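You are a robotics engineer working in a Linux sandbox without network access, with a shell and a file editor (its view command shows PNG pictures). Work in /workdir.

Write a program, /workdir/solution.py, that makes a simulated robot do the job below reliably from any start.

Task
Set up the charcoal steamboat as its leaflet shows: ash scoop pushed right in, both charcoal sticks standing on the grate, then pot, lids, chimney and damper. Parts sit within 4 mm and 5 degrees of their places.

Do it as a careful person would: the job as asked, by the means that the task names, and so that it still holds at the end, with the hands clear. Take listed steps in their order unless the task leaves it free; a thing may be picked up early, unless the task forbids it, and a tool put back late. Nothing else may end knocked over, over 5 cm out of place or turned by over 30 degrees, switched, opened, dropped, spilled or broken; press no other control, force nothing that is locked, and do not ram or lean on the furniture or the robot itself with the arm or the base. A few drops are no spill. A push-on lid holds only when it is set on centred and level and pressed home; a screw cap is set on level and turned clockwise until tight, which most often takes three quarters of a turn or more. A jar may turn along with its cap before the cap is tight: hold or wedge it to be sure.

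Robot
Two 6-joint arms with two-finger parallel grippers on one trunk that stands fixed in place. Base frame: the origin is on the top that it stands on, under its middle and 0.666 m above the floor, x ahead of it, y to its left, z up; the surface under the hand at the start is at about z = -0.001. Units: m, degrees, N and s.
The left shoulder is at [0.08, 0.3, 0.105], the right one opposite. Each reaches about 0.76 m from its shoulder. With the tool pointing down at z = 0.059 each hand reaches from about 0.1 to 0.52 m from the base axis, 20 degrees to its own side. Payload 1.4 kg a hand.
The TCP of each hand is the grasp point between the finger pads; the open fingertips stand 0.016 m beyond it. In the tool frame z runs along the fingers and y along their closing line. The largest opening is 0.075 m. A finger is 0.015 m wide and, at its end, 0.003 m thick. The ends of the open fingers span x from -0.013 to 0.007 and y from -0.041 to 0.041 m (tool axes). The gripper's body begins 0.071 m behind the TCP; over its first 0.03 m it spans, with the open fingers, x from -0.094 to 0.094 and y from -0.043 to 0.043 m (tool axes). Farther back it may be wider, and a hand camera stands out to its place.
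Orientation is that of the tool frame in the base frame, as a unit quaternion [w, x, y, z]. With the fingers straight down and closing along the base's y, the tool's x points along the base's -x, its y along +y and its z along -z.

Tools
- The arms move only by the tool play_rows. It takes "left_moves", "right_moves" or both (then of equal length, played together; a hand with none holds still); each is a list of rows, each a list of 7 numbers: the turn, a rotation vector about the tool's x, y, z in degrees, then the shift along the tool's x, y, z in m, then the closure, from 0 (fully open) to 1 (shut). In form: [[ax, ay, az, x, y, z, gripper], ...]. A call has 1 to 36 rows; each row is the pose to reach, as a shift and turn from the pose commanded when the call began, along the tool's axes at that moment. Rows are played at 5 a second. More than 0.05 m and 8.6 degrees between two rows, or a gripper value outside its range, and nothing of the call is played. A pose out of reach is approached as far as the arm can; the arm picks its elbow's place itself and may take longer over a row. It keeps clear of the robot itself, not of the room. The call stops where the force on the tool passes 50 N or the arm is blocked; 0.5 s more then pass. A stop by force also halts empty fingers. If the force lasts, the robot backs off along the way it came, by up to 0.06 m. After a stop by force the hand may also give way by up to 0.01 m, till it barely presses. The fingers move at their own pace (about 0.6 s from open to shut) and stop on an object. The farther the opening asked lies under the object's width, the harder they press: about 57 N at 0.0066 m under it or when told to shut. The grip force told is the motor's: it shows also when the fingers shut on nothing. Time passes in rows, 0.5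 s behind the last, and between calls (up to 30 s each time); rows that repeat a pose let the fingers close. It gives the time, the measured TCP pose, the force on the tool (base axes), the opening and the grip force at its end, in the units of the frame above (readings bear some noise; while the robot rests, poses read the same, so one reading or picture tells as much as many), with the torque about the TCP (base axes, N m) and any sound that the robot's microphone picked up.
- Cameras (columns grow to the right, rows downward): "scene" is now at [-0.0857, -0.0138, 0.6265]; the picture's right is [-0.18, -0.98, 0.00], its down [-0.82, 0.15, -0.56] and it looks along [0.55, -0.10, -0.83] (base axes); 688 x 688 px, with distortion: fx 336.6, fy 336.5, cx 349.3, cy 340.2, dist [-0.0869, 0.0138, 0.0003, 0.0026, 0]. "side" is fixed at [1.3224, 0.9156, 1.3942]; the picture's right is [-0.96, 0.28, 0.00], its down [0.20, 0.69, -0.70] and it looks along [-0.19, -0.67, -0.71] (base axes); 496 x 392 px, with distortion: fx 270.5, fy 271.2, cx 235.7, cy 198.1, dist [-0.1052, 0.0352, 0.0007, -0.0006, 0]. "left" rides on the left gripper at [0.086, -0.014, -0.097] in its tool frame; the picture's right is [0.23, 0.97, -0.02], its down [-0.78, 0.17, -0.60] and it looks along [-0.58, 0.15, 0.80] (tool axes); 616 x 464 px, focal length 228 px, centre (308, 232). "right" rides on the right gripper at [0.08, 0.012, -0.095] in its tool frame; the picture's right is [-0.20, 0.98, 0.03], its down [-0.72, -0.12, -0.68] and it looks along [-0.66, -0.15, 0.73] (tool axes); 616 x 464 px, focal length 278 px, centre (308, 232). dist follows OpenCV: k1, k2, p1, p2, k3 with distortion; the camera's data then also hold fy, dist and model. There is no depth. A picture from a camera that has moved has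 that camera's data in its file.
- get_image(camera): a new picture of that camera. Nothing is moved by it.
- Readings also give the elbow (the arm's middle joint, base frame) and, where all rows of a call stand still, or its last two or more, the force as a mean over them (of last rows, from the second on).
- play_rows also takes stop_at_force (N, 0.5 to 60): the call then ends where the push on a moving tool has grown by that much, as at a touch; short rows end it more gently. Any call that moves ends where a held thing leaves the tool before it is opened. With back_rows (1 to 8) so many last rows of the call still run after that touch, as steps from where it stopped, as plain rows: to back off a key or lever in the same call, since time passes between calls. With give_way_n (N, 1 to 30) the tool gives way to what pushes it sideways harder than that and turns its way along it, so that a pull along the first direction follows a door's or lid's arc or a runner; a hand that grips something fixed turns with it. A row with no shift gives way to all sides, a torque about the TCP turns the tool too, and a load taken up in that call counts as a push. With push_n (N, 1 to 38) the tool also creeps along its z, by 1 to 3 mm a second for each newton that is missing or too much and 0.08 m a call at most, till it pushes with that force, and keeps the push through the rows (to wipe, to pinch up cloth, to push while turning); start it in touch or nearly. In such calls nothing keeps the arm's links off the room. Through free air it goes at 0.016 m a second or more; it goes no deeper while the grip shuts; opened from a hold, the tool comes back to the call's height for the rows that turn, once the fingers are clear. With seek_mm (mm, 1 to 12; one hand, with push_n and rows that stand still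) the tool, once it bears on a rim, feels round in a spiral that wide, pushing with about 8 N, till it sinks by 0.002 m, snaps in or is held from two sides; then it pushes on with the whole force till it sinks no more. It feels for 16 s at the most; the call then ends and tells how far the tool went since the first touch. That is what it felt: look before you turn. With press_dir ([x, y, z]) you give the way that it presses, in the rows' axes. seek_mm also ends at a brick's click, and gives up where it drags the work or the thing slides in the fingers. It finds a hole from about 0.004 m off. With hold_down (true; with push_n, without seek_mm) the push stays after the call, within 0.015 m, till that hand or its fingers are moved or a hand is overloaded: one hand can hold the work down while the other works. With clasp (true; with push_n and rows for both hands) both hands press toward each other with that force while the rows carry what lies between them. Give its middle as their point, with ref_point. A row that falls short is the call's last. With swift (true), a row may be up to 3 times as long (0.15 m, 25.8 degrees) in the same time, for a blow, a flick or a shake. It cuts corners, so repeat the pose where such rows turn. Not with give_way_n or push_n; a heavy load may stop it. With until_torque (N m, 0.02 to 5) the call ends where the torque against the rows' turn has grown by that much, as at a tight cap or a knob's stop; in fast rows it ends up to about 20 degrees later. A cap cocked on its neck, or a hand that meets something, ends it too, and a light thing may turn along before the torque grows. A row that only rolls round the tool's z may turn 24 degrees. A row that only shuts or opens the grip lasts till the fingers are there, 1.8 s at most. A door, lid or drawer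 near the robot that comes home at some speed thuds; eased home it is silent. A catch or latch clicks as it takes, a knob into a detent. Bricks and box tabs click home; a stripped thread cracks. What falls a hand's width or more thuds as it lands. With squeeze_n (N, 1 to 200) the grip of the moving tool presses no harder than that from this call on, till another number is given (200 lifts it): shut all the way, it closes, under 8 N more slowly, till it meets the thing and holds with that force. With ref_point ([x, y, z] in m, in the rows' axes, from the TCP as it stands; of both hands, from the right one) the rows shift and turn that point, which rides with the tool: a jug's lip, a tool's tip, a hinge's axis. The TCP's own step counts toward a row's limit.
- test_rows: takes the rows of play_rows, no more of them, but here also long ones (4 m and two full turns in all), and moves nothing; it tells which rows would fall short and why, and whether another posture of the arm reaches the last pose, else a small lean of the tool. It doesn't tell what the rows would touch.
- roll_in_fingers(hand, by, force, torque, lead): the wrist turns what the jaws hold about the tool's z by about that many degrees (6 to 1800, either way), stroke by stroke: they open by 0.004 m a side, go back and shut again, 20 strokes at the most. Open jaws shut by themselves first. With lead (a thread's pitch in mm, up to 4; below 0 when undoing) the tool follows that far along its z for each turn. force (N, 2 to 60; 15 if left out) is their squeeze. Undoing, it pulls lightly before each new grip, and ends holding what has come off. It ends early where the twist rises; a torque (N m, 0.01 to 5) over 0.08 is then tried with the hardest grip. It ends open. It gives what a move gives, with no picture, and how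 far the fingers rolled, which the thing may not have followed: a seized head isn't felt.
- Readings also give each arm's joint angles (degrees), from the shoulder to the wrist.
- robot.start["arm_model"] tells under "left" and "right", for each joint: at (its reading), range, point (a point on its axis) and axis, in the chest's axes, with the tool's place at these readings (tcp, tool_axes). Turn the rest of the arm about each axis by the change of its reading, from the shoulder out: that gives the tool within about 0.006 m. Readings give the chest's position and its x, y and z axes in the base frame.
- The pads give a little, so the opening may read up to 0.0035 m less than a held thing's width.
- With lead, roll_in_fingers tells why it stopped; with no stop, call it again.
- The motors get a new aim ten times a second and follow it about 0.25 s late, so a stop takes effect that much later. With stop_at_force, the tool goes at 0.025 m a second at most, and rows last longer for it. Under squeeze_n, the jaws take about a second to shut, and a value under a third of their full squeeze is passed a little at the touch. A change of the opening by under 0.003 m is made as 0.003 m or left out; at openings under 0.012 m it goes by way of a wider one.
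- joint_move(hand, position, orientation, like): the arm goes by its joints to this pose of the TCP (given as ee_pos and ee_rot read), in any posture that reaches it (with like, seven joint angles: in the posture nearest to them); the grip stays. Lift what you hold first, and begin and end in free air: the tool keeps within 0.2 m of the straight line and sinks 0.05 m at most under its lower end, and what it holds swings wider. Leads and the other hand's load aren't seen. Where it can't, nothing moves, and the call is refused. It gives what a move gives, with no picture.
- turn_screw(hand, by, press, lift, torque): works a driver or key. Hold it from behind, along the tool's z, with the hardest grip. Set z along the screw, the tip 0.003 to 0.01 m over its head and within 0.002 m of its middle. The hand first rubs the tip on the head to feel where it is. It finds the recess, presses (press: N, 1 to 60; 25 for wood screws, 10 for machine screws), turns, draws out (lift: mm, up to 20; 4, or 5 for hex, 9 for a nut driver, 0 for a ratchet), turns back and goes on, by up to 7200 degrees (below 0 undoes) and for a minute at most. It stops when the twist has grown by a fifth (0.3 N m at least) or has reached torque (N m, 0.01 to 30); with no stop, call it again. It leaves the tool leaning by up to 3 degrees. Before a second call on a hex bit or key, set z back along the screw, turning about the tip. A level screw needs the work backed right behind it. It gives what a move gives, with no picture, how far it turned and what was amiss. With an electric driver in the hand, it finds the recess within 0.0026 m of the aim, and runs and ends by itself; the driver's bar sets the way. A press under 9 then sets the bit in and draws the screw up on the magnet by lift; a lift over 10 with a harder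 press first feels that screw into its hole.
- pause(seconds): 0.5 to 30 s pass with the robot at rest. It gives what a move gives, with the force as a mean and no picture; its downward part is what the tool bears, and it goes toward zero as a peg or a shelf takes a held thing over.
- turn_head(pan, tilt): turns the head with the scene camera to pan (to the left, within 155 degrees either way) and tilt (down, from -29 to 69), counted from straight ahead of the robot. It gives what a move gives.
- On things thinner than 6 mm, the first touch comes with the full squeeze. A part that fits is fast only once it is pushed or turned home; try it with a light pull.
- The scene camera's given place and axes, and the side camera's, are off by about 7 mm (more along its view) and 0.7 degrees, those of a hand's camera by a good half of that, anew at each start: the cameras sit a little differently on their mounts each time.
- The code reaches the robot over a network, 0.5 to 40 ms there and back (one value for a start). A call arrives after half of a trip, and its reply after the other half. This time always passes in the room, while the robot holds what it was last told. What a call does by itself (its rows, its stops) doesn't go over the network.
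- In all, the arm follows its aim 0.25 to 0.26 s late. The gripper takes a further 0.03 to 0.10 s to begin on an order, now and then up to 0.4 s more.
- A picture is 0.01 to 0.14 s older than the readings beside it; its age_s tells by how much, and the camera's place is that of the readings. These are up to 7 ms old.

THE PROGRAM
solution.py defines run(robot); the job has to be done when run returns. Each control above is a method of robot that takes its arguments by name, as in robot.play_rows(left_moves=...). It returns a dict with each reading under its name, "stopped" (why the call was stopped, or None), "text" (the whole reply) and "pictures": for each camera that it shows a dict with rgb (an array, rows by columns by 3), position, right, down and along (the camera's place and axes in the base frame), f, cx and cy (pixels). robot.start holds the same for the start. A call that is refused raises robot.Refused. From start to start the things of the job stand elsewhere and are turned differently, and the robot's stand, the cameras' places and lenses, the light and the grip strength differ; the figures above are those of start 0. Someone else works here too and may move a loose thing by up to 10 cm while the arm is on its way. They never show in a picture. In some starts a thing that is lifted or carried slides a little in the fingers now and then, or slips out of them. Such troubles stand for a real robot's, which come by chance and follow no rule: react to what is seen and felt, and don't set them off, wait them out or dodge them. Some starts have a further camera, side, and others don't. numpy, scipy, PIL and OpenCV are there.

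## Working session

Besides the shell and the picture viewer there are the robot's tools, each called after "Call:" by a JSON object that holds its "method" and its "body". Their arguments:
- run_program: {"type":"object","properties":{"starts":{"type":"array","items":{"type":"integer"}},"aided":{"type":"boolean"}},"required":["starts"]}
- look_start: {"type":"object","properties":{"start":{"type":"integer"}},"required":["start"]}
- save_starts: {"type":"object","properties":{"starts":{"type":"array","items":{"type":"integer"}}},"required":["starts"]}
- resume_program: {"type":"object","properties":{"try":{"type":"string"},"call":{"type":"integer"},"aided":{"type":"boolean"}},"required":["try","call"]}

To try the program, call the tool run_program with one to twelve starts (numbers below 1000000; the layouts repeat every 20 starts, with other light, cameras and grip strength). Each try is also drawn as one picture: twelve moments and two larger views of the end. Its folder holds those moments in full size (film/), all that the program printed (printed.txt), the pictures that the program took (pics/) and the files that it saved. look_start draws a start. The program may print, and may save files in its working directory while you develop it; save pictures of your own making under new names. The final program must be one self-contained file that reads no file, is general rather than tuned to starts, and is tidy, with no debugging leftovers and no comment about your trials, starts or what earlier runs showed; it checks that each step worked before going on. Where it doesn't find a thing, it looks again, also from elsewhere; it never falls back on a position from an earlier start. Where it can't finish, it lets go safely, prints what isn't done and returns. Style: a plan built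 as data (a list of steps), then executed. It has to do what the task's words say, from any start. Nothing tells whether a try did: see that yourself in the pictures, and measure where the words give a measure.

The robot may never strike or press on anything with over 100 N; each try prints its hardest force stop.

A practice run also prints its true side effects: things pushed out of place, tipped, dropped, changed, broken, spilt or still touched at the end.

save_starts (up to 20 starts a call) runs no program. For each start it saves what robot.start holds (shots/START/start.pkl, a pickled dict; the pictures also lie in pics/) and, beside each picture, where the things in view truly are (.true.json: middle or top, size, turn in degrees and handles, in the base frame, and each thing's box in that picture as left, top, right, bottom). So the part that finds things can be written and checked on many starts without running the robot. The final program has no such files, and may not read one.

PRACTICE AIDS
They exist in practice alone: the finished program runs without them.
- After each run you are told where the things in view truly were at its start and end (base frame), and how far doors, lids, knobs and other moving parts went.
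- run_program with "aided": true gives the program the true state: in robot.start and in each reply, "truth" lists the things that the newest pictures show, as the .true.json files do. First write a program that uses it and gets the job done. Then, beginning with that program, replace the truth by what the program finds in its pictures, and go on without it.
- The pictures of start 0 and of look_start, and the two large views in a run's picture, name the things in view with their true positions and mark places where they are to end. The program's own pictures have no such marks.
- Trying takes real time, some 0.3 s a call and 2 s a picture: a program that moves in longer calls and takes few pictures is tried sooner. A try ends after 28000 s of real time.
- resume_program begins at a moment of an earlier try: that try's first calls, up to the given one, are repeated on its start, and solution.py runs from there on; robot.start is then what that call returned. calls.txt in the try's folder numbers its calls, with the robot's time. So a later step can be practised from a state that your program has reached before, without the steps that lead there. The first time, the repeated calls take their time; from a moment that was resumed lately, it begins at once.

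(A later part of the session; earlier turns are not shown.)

```bash
cd /workdir && cat src/e_vision.py; sed -n 1,230p src/f_scene.py
```

```text
# ---------------------------------------------------------------- pictures

def ramp(value, zero, one):
    return np.clip((value - zero) / (one - zero), 0, 1)


def likeness(rgb):
    """How much each pixel looks like each material, from 0 to 1."""
    hue, saturation, value = cv2.split(cv2.cvtColor(rgb / np.float32(255), cv2.COLOR_RGB2HSV))
    hue, chroma = np.where(hue > 300, hue - 360, hue), saturation * value
    coloured = ramp(chroma, 0.03, 0.09) * ramp(saturation, 0.15, 0.3)

    def hues(a, b, c, d):
        return ramp(hue, a, b) * ramp(hue, d, c)

    return np.dstack([np.ones_like(hue),
                      coloured * hues(100, 120, 170, 185),
                      coloured * hues(28, 36, 85, 105),
                      coloured * hues(2, 9, 31, 40),
                      ramp(saturation, 0.1, 0.25) * hues(-20, -5, 40, 60) * ramp(value, 0.75, 0.5),
                      ramp(value, 0.6, 0.35) * ramp(chroma, 0.13, 0.06),
                      ramp(saturation, 0.4, 0.2) * ramp(value, 0.1, 0.25)])


def pick_pixels(image, pixels):
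    return cv2.remap(image, pixels.astype(np.float32), None, cv2.INTER_LINEAR, borderMode=cv2.BORDER_REPLICATE)


def grey_balance(images):
    """Gains that take the camera's colour cast out of the nearly grey pixels."""
    pixels = np.vstack([image[::8, ::8].reshape(-1, 3) for image in images])
    pixels, gains = pixels[(pixels.min(1) > 50) & (pixels.max(1) < 235)], np.ones(3)
    for spread in (0.25, 0.18, 0.12):
        tint = pixels * gains / (pixels * gains).mean(1, keepdims=True)
        gains /= np.median(tint[np.ptp(tint, axis=1) < spread], axis=0)
    return gains.astype(np.float32)


class View:
    """A hand camera's picture, with the stance of both arms when it was taken."""

    def __init__(self, hand, picture, stances, gains):
        self.hand, self.stances, self.camera = hand, stances, None
        self.image = cv2.GaussianBlur(np.float32(picture["rgb"]), (0, 0), 0.6) * gains
        self.f, self.centre = picture["f"], np.array([picture["cx"], picture["cy"]]) - 0.5
        self.free = np.zeros(self.image.shape[:2], np.uint8)

    def local(self, points):
        return (points - self.camera[:3, 3]) @ self.camera[:3, :3]

    def project(self, points):
        p = self.local(points)
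        return p[..., :2] / np.maximum(p[..., 2:], 5 * MM) * self.f + self.centre

    def rays(self, pixels):
        return unit(np.c_[(pixels - self.centre) / self.f, np.ones(len(pixels))] @ self.camera[:3, :3].T)

    def normals(self, points, tangents):
        return unit(self.project(points + unit(tangents) * 1e-4) - self.project(points))[:, ::-1] * [1, -1]

    def shows(self, points):
        u, v = np.clip(self.project(points), 0, np.array(self.free.shape[::-1]) - 1).astype(int).T
        return (self.free[v, u] > 0) & (self.local(points)[:, 2] > 0.025)

    def blank(self, mask, points):
        if self.local(points)[:, 2].max() > 0.02:
            cv2.fillConvexPoly(mask, cv2.convexHull(self.project(points).astype(np.int32)), 0)

    def find_edges(self, pixels, normals, inner, outer, reach):
        """Along each normal: the offset of the best edge between the two materials, and how good it is."""
        half = 2 * int(np.ceil(reach.max())) + 6
        offsets, rows = np.arange(-half, half + 1) / 2, np.arange(len(pixels))
        line = pixels[:, None] + normals[:, None] * offsets[:, None]
        aside = normals[:, None, ::-1] * [1.5, -1.5]
        strips = [pick_pixels(self.image, line + k * aside) for k in (-1, 0, 1)]
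        colours = sum(strips) / 3
        brightness = colours.mean(2) + 10
        contrast = norm(np.roll(colours, -1, 1) - np.roll(colours, 1, 1))
        like = likeness(colours)
        like_inner, like_outer = like[rows, :, inner], like[rows, :, outer]
        inside = np.maximum(np.roll(like_inner, 3, 1), np.roll(like_inner, 5, 1))
        outside = np.roll(np.where(outer[:, None] == ANY, 1 - 0.8 * like_inner, like_outer), -4, 1)
        brighter = ramp(np.roll(brightness, -4, 1) / np.roll(brightness, 4, 1), 1.05, 1.35)
        outside = np.maximum(outside, brighter * ((inner == BLACK) & (outer == ANY))[:, None])
        straight = contrast ** 2 / (contrast ** 2 + norm(strips[0] - strips[2]) ** 2 + 1e-3)
        good = (0.15 + 0.85 * inside) * (0.15 + 0.85 * outside) * straight * contrast / (contrast + 0.1 * brightness)
        good *= (contrast >= np.roll(contrast, 1, 1)) & (contrast > np.roll(contrast, -1, 1)) & (contrast > 3)
        good *= np.abs(offsets) <= reach[:, None]
        k = np.clip((good * np.exp(-0.5 * (offsets / reach[:, None]) ** 2)).argmax(1), 1, 2 * half - 1)
        a, b, c = (contrast[rows, k + i] for i in (-1, 0, 1))
        return offsets[k] + np.clip((a - c) / (4 * (a - 2 * b + c) - 1e-6), -0.25, 0.25), good[rows, k]

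    def edge_quality(self, line, reach):
        if not len(line.pixels):
            return np.zeros(0)
        gaps, good = self.find_edges(line.pixels, line.normals, line.inner, line.outer, np.full(len(line.pixels), reach))
        return good * np.exp(-0.5 * (gaps / reach) ** 2)


def edge_field(image, faint):
    """For each pixel a complex number: its angle is twice the edge normal's, its size up to 1 for a clear edge."""
    dx, dy = (cv2.Sobel(np.log(image + 15), -1, *order) for order in ((1, 0), (0, 1)))
    xx, yy, xy = (product @ np.ones(3, np.float32) for product in (dx * dx, dy * dy, dx * dy))
    return (xx - yy + 2j * xy) / (xx + yy + faint)


class GroundPlan:
    """Several views laid over each other on level planes, as if seen from above."""
    CELL = 2 * MM
    cells = np.dstack(np.meshgrid(np.arange(-0.06, 0.72, CELL), np.arange(-0.6, 0.6, CELL), 0.0))

    def __init__(self, views, masks):
        self.views, self.masks = views, masks
        self.edges = functools.cache(lambda level: self.merged(level * 2 * MM, lambda image: edge_field(image, 0.6)))

    def merged(self, z, feature):
        total, weights = None, np.full(self.cells.shape[:2], 0.1, np.float32)
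        for view, mask in zip(self.views, self.masks):
            pixels = view.project(self.cells + Z * z)
            weight = cv2.erode(pick_pixels(mask, pixels), None)
            x, y, width, height = cv2.boundingRect(weight)
            box = np.s_[y:y + max(height, 3), x:x + max(width, 3)]
            weight = weight[box] * np.float32(ramp(norm(self.cells[box] - view.camera[:3, 3]), 0.7, 0.25))
            seen = feature(pick_pixels(view.image, pixels[box])).reshape(weight.shape + (-1,))
            total = np.zeros(weights.shape + seen.shape[2:], seen.dtype) if total is None else total
            total[box] += seen * weight[..., None]
            weights[box] += weight
        return total / weights[..., None]

    def colours(self, z):
        return self.merged(z, likeness)

    def agreement(self, chosen, points, tangents):
        """For each chosen cell (flat index): how well edges at these offsets from it are borne out."""
        score = np.zeros(len(chosen), np.float32)
        for (x, y, z), tangent in zip(np.round(points / self.CELL).astype(int), tangents):
            met = self.edges(z).take(chosen + x + y * self.cells.shape[1], mode="clip")
            score -= (met * np.complex64(np.exp(-2j * heading(tangent)))).real
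        return score / len(points)


def mount_from_fingers(views, mount):
    """Shifts the camera's place on the hand until the open fingers' outline lies on the pictures' edges."""
    edges = sum(edge_field(view.image, 1.5) for view in views)
    edges = np.dstack([edges.real, edges.imag])
    view = views[0]
    view.camera = mount
    ends = np.vstack([np.stack([line[:-1], line[1:]], 1)
                      for line in both_fingers(FINGER_OUTLINE, view.stances[view.hand].opening)])
    rows = along_lines(ends, np.zeros((len(ends), 3)), BLACK, 2.5 * MM)
    nx, ny = view.normals(rows[:, :3], rows[:, 3:6]).T
    best = np.zeros(3)
    for span, step, blur in ((12, 1.0, 2.0), (1.5, 0.25, 0.7)):
        shifts = best + corners(*[np.arange(-span, span + 0.01, step) * MM] * 3)
        met = pick_pixels(cv2.GaussianBlur(edges, (0, 0), blur), view.project(rows[:, :3] - shifts[:, None]))
        best = shifts[(met[..., 0] @ (nx * nx - ny * ny) + met[..., 1] @ (2 * nx * ny)).argmax()]
    return shifted(mount, best)


# ---------------------------------------------------------------- what is known about the scene

def spread(shift, tilt, yaw, rise=None):
    """Standard deviations of a pose, from mm and degrees."""
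    return np.r_[np.array([shift, shift, shift if rise is None else rise]) * MM, np.array([tilt, tilt, yaw]) * DEG]


class Belief:
    """Gaussian belief over all unknowns. `x` is tried out against the evidence, then kept or dropped."""

    def __init__(self):
        self.x, self.mean, self.cov, self.info = np.zeros(0), np.zeros(0), np.zeros((0, 0)), None

    def add(self, sigma):
        block = len(self.x) + np.arange(len(sigma))
        self.x, self.mean, self.cov = (np.pad(a, (0, len(sigma))) for a in (self.x, self.mean, self.cov))
        self.fade(block, 0, sigma)
        return block

    def fade(self, block, kept, sigma):
        """Keeps only a share of what is known about a block, and adds new doubt."""
        self.x[block] *= kept
        self.mean[block] *= kept
        self.cov[block] *= kept
        self.cov[:, block] *= kept
        self.cov[block, block] += np.square(sigma)

    def weigh(self, J, gaps, weights, reach):
        """Robust least squares of gaps = J @ change, together with what was known before."""
        prior, change = np.linalg.inv(self.cov), np.zeros(len(self.x))
        for share in (1, 0.7, 0.5, 0.4, 0.35, 0.35):
            weighted = J.T * (weights / (1 + ((gaps - J @ change) / (0.5 + share * reach)) ** 2) ** 2)
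            self.info = prior + weighted @ J
            change = np.linalg.solve(self.info, weighted @ gaps + prior @ (self.mean - self.x))
        self.x += change

    def drop(self, first):
        """Forgets the unknowns from this one on."""
        self.x, self.mean, self.cov = self.x[:first], self.mean[:first], self.cov[:first, :first]

    def keep(self):
        cov = np.linalg.inv(self.info)
        self.mean, self.cov = self.x.copy(), (cov + cov.T) / 2


Stance = collections.namedtuple("Stance", "joints opening play")
Outline = collections.namedtuple("Outline", "points pixels normals inner outer faint")
JOINT_PLAY = np.full(6, 0.17 * DEG)
SLIDE = np.r_[np.array([3, 0.6, 3]) * MM, np.array([1.2, 5, 1.2]) * DEG]
PUSHED = spread(6, 0.05, 1.5, 0.1)
NUDGED = spread(6, 0.1, 6, 0.2)
CREEP = np.r_[np.array([0.4, 0.2, 0.4]) * MM, np.array([0.5, 0.7, 0.5]) * DEG]


class ArmModel:
    """Where an arm and its camera truly are for given readings: the base, the joints' zeros and
    the camera's mount are off by unknown amounts, and the joints have some play."""

    def __init__(self, belief, hand, mount):
        self.belief, self.hand, self.mount, self.gains = belief, hand, mount, np.ones(3, np.float32)
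        self.base_error = belief.add(spread(9, 0.8, 0.5))
        self.zeros = belief.add(np.array([0.4, 0.8, 1.3, 3, 2.5, 2.5]) * DEG)
        self.mount_error = belief.add(spread(0.8, 0.35, 0.35))
        self.play = belief.add(JOINT_PLAY)

    @property
    def base(self):
        return shifted(BASE[self.hand], -7 * MM * Z) @ nudge(self.belief.x[self.base_error])

    def offsets(self, play):
        return self.belief.x[self.zeros] + self.belief.x[play]

    def frames(self, stance):
        return chain(self.base, stance.joints + self.offsets(stance.play))

    def joints(self, tools):
        """The readings at which the tool truly has these poses."""
        return joints_for(self.base, tools) - self.offsets(self.play)

    def screws(self, stance):
        frames, S = self.frames(stance), np.zeros((6, len(self.belief.x)))
        S[:, self.base_error] = screws(self.base)
        S[:, self.zeros] = S[:, stance.play] = np.array([screws(T)[:, 3:] @ a for T, a in zip(frames, AXES)]).T
        return S


class Body:
    """A part and what is believed about its pose: in the world, or in the tool frame of the hand that holds it.
    A part with a base moves along with that base. A suspect part may have been moved.
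    The world's z counts from the top of the board."""

    def __init__(self, belief, name, shape, size):
        self.belief, self.name, self.shape, self.size = belief, name, shape, size
        self.block, self.holder, self.base = belief.add(np.ones(6)), None, None
        self.known = self.suspect = False
        self.pivot = self.anchor = np.eye(4)

    @property
    def scale(self):
        return 1 + self.belief.x[self.size]

    @property
    def hinge(self):
        return self.base.pose @ self.pivot if self.base else self.pivot

    @property
    def pose(self):
        return self.hinge @ nudge(self.belief.x[self.block]) @ self.anchor

    @property
    def middle(self):
        return apply(self.pose, self.shape.middle * self.scale)

    @property
    def spheres(self):
        points = self.shape.sparse * self.scale
        return np.c_[points, np.full(len(points), 2 * MM)]

    def assume(self, T, sigma, holder=None, base=None):
        hinge = np.eye(4) if holder else pose(p=apply(T, self.shape.middle * self.scale))
        self.pivot, self.anchor = inverse(base.pose) @ hinge if base else hinge, inverse(hinge) @ T
        self.known, self.holder, self.base = True, holder, base
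        self.belief.fade(self.block, 0, sigma)

    def doubt(self, sigma):
        self.belief.fade(self.block, 1, sigma)

    def screws(self, frame):
        S = self.base.screws(frame) if self.base else np.zeros((6, len(self.belief.x)))
        S[:, self.block] = screws(frame @ self.hinge @ pose(p=self.belief.x[self.block[:3]]))
        return S

    def points(self, T):
        return apply(T, self.shape.points * self.scale)

    def local(self, T, points):
        return (points - T[:3, 3]) @ T[:3, :3] / self.scale

    def distance(self, T, points):
        return self.shape.distance(self.local(T, points)) * self.scale.min()

    def flips(self):
        """Poses in its own frame that leave the part as it is, end for end."""
        return [np.eye(4), pose(turn(X * np.pi), 2 * self.shape.middle * self.scale)][:1 + self.shape.reversible]

    def alike(self, T):
        """Poses that can't be told from T."""
        yaws = np.arange(0, 2 * np.pi - DEG, self.shape.period or 30 * DEG)
        return [T @ flat_pose(0 * Z, yaw) @ flip for flip in self.flips() for yaw in yaws]

    def nearest_rest(self, T):
        """The way of lying that is nearest to T, followed by those through which the part is righted."""
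        return max(([R @ alike for R in poses] for poses, _ in self.shape.rests for alike in self.alike(np.eye(4))),
                   key=lambda poses: poses[0][2, :3] @ T[2, :3])

    def lying(self, rest):
        """The rest pose at true size, with its middle over the origin and its underside at z = 0."""
        middle = apply(rest, self.shape.middle * self.scale)
        return shifted(rest, -np.r_[middle[:2], self.points(rest)[:, 2].min()])

    def tipping(self, rest, slant):
        """The move, in the part's own frame, that tips it over its edge from the rest to the slant."""
        before, after = self.points(self.lying(rest)), self.points(self.lying(slant))
        return inverse(self.lying(rest)) @ shifted(self.lying(slant), (before - after)[after[:, 2].argmin()] * [1, 1, 0])

    def level_edges(self, T):
        """Points and tangents of the level edges that show from above."""
        eye = self.local(T, T[:3, 3] + 2 * Z)
        rows = np.vstack([solid.edges(eye, self.shape.radius / 6) for solid in self.shape.solids])
        rows = rows[self.shape.cast(eye, unit(rows[:, :3] - eye))[0] > norm(rows[:, :3] - eye) - MM]
        points, tangents = apply(T, rows[:, :3] * self.scale), unit(rows[:, 3:6]) @ T[:3, :3].T
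        level = np.abs(tangents[:, 2]) < 0.3
        return points[level], tangents[level]


PARTS = {"stand": STAND, "pot": POT, "first lid": LID, "second lid": LID, "grate": GRATE, "scoop": SCOOP,
         "chimney": CHIMNEY, "damper": DAMPER, "first stick": STICK, "second stick": STICK}


class Scene:
    """Fits the parts' shapes, the arms' errors and the common sizes to the edges in the pictures."""

    def __init__(self, mounts):
        belief = self.belief = Belief()
        self.arms = {hand: ArmModel(belief, hand, mounts[hand]) for hand in HANDS}
        size = belief.add([0.06, 0.12])[[0, 0, 1]]
        self.parts = {name: Body(belief, name, shape, size) for name, shape in PARTS.items()}
        self.board = Body(belief, "board", BOARD, belief.add([0.1, 0.1, 0.1]))

    @property
    def bodies(self):
        return [body for body in (self.board, *self.parts.values()) if body.known]

    @property
    def table_height(self):
        return BOARD.low[2] * self.board.scale[2]

    def held(self, hand):
        return next((body for body in self.bodies if body.holder == hand), None)

    def beyond_board(self, points):
        """How far points lie outside the board, along its length and its depth."""
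        return (np.abs(self.board.local(self.board.pose, points)) - BOARD.high)[..., :2] * self.board.scale[:2]

    def pose_in(self, view, body):
        return self.arms[body.holder].frames(view.stances[body.holder])[6] @ body.pose if body.holder else body.pose

    def aim(self, view):
        """Sets the view's camera and blanks out the robot. Gives the camera's screws."""
        arm, stance = self.arms[view.hand], view.stances[view.hand]
        tool, S = arm.frames(stance)[6], arm.screws(stance)
        S[:, arm.mount_error] = screws(tool)
        view.camera = tool @ nudge(self.belief.x[arm.mount_error]) @ arm.mount
        view.free[1:-1, 1:-1] = 1
        for hand, stance in view.stances.items():
            frames = self.arms[hand].frames(stance)
            for piece in [PALM] + [p for piece in FINGER_PIECES for p in both_fingers(piece, stance.opening)]:
                view.blank(view.free, apply(frames[6], piece))
            for link in LINK_BEADS if hand != view.hand else (1,):
                spheres = moved_beads(frames[link], LINK_BEADS[link])
                depths = view.local(spheres[:, :3])[:, 2]
                for centre, depth, radius in zip(view.project(spheres[:, :3]), depths, spheres[:, 3]):
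                    if depth > 0.06:
                        cv2.circle(view.free, centre.astype(int).tolist(), int(view.f * radius / depth), 0, -1)
        view.free = cv2.erode(view.free, np.ones((7, 7), np.uint8))
        return S

    def cast(self, view, rays):
```

```bash
cd /workdir && sed -n 231,460p src/f_scene.py
```

```text
        depth, material = np.full(len(rays), np.inf), np.full(len(rays), ANY)
        for body in self.bodies:
            T = self.pose_in(view, body)
            t, met = body.shape.cast(body.local(T, view.camera[:3, 3]), rays @ T[:3, :3] / body.scale)
            depth, material = np.minimum(t, depth), np.where(t < depth, met, material)
        return depth, material

    def outline(self, view, body, solids=None):
        """Points on the edges of a body that the view should show, about five pixels apart."""
        T, eye = self.pose_in(view, body), view.camera[:3, 3]
        local_eye = body.local(T, eye)
        step = (2 + 30 * min(body.shape.radius, 0.25)) * max(norm(local_eye - body.shape.middle), 0.1) / view.f
        rows = np.vstack([solid.edges(local_eye, step) for solid in solids or body.shape.solids])
        rows = rows[view.shows(apply(T, rows[:, :3] * body.scale))]
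        points = apply(T, rows[:, :3] * body.scale)
        pixels, normals = view.project(points), view.normals(points, rows[:, 3:6] * body.scale @ T[:3, :3].T)
        outward = view.project(points + unit(rows[:, 6:9]) @ T[:3, :3].T * 1e-4) - pixels
        normals[(outward * normals).sum(1) < 0] *= -1
        depth, material = self.cast(view, view.rays(np.vstack([pixels, pixels + 2 * normals])))
        shown = depth[:len(rows)] > norm(points - eye) - 1.5 * MM
        inner, outer = rows[:, 9].astype(int), material[len(rows):]
        return Outline(*(a[shown] for a in (points, pixels, normals, inner, outer, (inner == outer) | (inner == ANY))))

    def evidence(self, view, body, camera_screws, reach):
        """For each outline point: how the unknowns move it, its gap to the picture's edge, its weight, its reach."""
        line, T = self.outline(view, body), self.pose_in(view, body)
        if len(line.points) < 4:
            return None
        p = view.local(line.points)
        pull = np.c_[line.normals, -(line.normals * p[:, :2]).sum(1) / p[:, 2]] * view.f / p[:, 2:]
        pull = pull @ view.camera[:3, :3].T
        S = body.screws(T @ inverse(body.pose)) - camera_screws
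        if body.holder:
            S += self.arms[body.holder].screws(view.stances[body.holder])
        J = np.c_[pull, np.cross(line.points, pull)] @ S
        for k, column in zip(body.size, (pull @ T[:3, :3] * body.local(T, line.points)).T):
            J[:, k] += column
        reach = np.minimum(reach, 2 + 3 * np.sqrt((J @ self.belief.cov * J).sum(1)))
        trust = np.where(line.faint, np.where(reach < 4.5, 0.4, 0.04), 1)
        reach = np.where(line.faint, np.minimum(reach, 1 + 1.2 * MM * view.f / p[:, 2]), reach)
        gaps, good = view.find_edges(line.pixels, line.normals, line.inner, line.outer, reach)
        good = good * trust
        variance = 0.4 ** 2 + (0.3 * MM * view.f / p[:, 2]) ** 2 + (0.05 * reach) ** 2
        return J, gaps, good / variance / max(1, good.sum() / 20), reach

    def fit(self, views, bodies, reaches, fresh=True):
        """Moves the belief until the outlines meet the edges. Cameras move along only in fresh views."""
        for reach in reaches:
            found = [(np.zeros((0, len(self.belief.x))), [], [], [])]
            for view in views:
                S = self.aim(view) if fresh else np.zeros((6, len(self.belief.x)))
                found += filter(None, (self.evidence(view, body, S, reach) for body in bodies))
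            self.belief.weigh(*map(np.concatenate, zip(*found)))
        for view in views if fresh else ():
            self.aim(view)

    def support(self, views, body):
        """The share of the body's outline that lies on fitting edges, and the number of points that must show.
        Faint edges count only where they are met."""
        met, faint = [], []
        for view in views:
            line = self.outline(view, body)
            met.append(ramp(view.edge_quality(line, 1.5), 0.04, 0.25))
            faint.append(line.faint)
        met, faint = np.concatenate(met), np.concatenate(faint)
        bonus = 0.5 * met[faint].sum()
        return (met[~faint].sum() + bonus) / ((~faint).sum() + bonus + 4), (~faint).sum()

    def shown(self, views):
        return [body for body in self.bodies
                if any(view.shows(body.points(self.pose_in(view, body))).any() for view in views)]

    def track(self, views):
        """Takes in what fresh views show of the known bodies."""
        for body in self.bodies[1:]:
            body.doubt(CREEP if body.holder else spread(0.2, 0.01, 0.1, 0.02))
        for view in views:
            self.aim(view)
        self.fit(views, self.shown(views), (10, 6, 4, 2.5, 2))
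        self.belief.keep()

    def watch(self, views):
        """Notes which loose parts the views show in their places, and looks for those that they don't."""
        bases, stand = [body.base for body in self.bodies], self.parts["stand"]
        for body in self.shown(views):
            share, count = self.support(views, body)
            loose = not (body.holder or body.base or body in bases or body is self.board)
            if share > 0.7:
                body.suspect = False
            elif share < 0.3 and count > 20 and loose and not body.suspect:
                body.suspect = not self.confirm(views, body, PUSHED if body is stand else NUDGED)
                note("  SUSPECT", body.name, share, count, body.suspect)  # DEV
                if body.suspect and body is not stand:
                    self.find(views, body, 0.72)

    def best_turn(self, views, body):
        """The body's pose, turned about its axis to where its handles or marks fit best."""
        T, marks = body.pose, [solid for solid in body.shape.solids if not isinstance(solid, Lathe)]

        def score(turned):
            body.anchor = inverse(body.hinge @ nudge(self.belief.x[body.block])) @ turned
            met = np.concatenate([view.edge_quality(self.outline(view, body, marks), 3) for view in views])
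            return met.sum() / (len(met) + 10)

        return max((T @ flat_pose(0 * Z, yaw) for yaw in np.arange(0, body.shape.period, 4 * DEG)), key=score)

    def floors(self, cells):
        """Where a loose part may lie, the board first: for each floor its height and its cells."""
        beyond = self.beyond_board(cells).max(2)
        yield 0, beyond < 0.01
        yield self.table_height, (beyond > 0) & (beyond < 0.2) & (post_gap(cells) > 0.01)
        for body in self.bodies:
            if body.shape.floor and not body.holder:
                height, radius = np.array(body.shape.floor) * MM * body.scale[[2, 0]]
                yield body.pose[2, 3] + height, norm(cells[..., :2] - body.pose[:2, 3]) < radius

    def guesses(self, plan, body, rests, ground, allowed):
        """Poses in which the body's level edges lie best along those in the plan, where its colour shows."""
        shape, found = body.shape, []
        for poses, period in rests:
            rest = body.lying(poses[0])
            spot = apply(rest, shape.spot * body.scale)
            rest = shifted(rest, np.r_[-spot[:2], ground])
            chosen = np.flatnonzero(allowed & (plan.colours(ground + spot[2])[..., shape.colour] > 0.35))
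            points, tangents = body.level_edges(rest)
            best, yaws = np.zeros(allowed.size, np.float32), np.zeros(allowed.size)
            for yaw in np.arange(0, period + 1e-3, max(3 * DEG, 3.5 * MM / shape.radius)):
                score = plan.agreement(chosen, points @ turn(Z * yaw).T, tangents @ turn(Z * yaw).T)
                better = score > best[chosen]
                best[chosen[better]], yaws[chosen[better]] = score[better], yaw
            peaks = (best == cv2.dilate(best.reshape(allowed.shape), np.ones((7, 7))).ravel()) & (best > 0.03)
            found += sorted(((best[i], flat_pose(plan.cells.reshape(-1, 3)[i], yaws[i]) @ rest)
                             for i in np.flatnonzero(peaks)), key=lambda guess: guess[0])[-3:]
        found.sort(key=lambda guess: -guess[0])
        return [T for score, T in found if score > 0.6 * found[0][0]]

    def best_views(self, views, body, count):
        def worth(view):
            T = self.pose_in(view, body)
            return view.shows(body.points(T)).mean() / norm(view.local(T[:3, 3]))

        return sorted(views, key=worth)[-count:]

    def try_poses(self, views, body, poses, sigma, reaches):
        """Fits the body from each pose, without changing the belief. Gives the best support and the pose that has it."""
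        results, before = [(0, None)], {thing: dict(vars(thing)) for thing in (self.belief, body)}
        for T in poses:
            vars(self.belief).update(copy.deepcopy(before[self.belief]))
            body.assume(T, sigma, body.holder)
            best = self.best_views(views, body, 5)
            self.fit(best, [body], reaches, fresh=False)
            results.append((self.support(best, body)[0] - 0.04 * (len(results) > 1), body.pose))
        for thing, state in before.items():
            vars(thing).update(state)
        return max(results, key=lambda result: result[0])

    def confirm(self, views, body, sigma, others=()):
        """Tells whether the views show the part. If it has shifted by about sigma from where it was believed
        to be, or from one of the other poses, the belief follows. A greater shift needs better evidence."""
        share = self.support(views, body)[0]
        if share < 0.85:
            better, T = self.try_poses(views, body, [body.pose, *(others if share < 0.65 else ())], sigma, (16, 10, 6, 3, 2))
            if better and better > max(share, 0.42) + 0.05 + 0.03 * min(norm(twist_between(body.pose, T) / sigma), 5):
                note("  regained", body.name, share, better, twist_between(body.pose, T) / np.repeat([MM, DEG], 3))  # DEV
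                body.assume(T, sigma, body.holder, body.base)
                self.fit(views, self.shown(views), (3, 2))
                self.belief.keep()
                snapshot(self, views, 1)  # DEV
        share, count = self.support(views, body)
        return share > 0.4 or count < 12

    def plan(self, views):
        """The views without what is already known in them."""
        masks = [view.free.copy() for view in views]
        for (view, mask), body in itertools.product(zip(views, masks), self.parts.values()):
            if body.known:
                view.blank(mask, body.points(self.pose_in(view, body)))
        return GroundPlan(views, masks)

    def find(self, views, body, needed, floors=1, seats=()):
        """Searches so many floors for a loose part. With seats, it may also lie in one of them, have tumbled,
        or lie askew. Tells whether it was found."""
        known, body.known = body.known, False
        plan, best, tried, usual = self.plan(views), None, list(seats), 1 + (body.shape is STICK)
        kinds = [(body.shape.rests[:usual], spread(4, 0.1, 8, 0.5), 0), (body.shape.rests[usual:], spread(4, 2, 8, 1), 0.04)]
        for ground, allowed in itertools.islice(self.floors(plan.cells), floors):
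            for rests, sigma, handicap in kinds[:1 + bool(seats)] if best is None or needed < 0.72 else ():
                guesses = self.guesses(plan, body, rests, ground, allowed)
                share, T = self.try_poses(views, body, guesses, sigma, (4, 3, 2))
                if seats and guesses: note("    tried", ground / MM, len(guesses), f"{share:.2f}", share and tilt_of(T) / DEG)  # DEV
                needed, best = (share - handicap, (T, sigma)) if share - handicap > needed else (needed, best)
                tried += guesses
        if seats and (best is None or needed < 0.72):
            share, T = self.try_poses(views, body, tried, spread(6, 8, 8), (14, 10, 6, 3, 2))
            best = (T, spread(3, 4, 4)) if share > needed + 0.05 else best
        body.known = known
        if best:
            body.assume(*best)
            if body.shape in (POT, STAND):
                body.assume(self.best_turn(self.best_views(views, body, 4), body), best[1])
        return bool(best)

    def survey(self, views):
        """Calibrates both arms and finds what the first round of views shows."""
        for hand, arm in self.arms.items():
            own = [view for view in views if view.hand == hand]
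            arm.gains = grey_balance([view.image for view in own])
            for view in own:
                view.image *= arm.gains
            arm.mount = mount_from_fingers(own, arm.mount)
        for view in views:
            self.aim(view)
        plan = self.plan(views)
        green = cv2.morphologyEx(np.uint8(plan.colours(0)[..., GREEN] > 0.4), cv2.MORPH_OPEN, np.ones((11, 11)))
        centre, sides, angle = cv2.minAreaRect(np.float32(plan.cells[green > 0, :2]))
        yaw = wrap((angle + 90 * (sides[0] > sides[1])) * DEG, np.pi) - np.pi / 2
        self.board.assume(flat_pose((*centre, 0), yaw), spread(40, 0.05, 8, 0.05))
        self.belief.x[self.board.size[:2]] = np.sort(sides)[::-1] / (2 * BOARD.high[:2]) - 1
        stand = self.parts["stand"]
        for body in (stand, self.parts["pot"]):
            blob = cv2.blur(plan.colours(0.03)[..., body.shape.colour], (70, 70))
            blob *= self.beyond_board(plan.cells).max(2) < 0
            body.assume(pose(p=plan.cells.reshape(-1, 3)[blob.argmax()]), spread(40, 0.1, 0.1, 0.2))
        self.fit(views, self.bodies, (40, 28, 18, 10, 6, 3))
        stand.assume(flat_pose(stand.pose[:3, 3] * [1, 1, 0], yaw_of(self.board.pose)), spread(20, 0.1, 0.7, 0.2))
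        for body in list(self.parts.values())[1:]:
            self.find(views, body, 0.5, floors=2)
        self.fit(views, self.bodies, (4, 3, 2))
        self.belief.keep()
```

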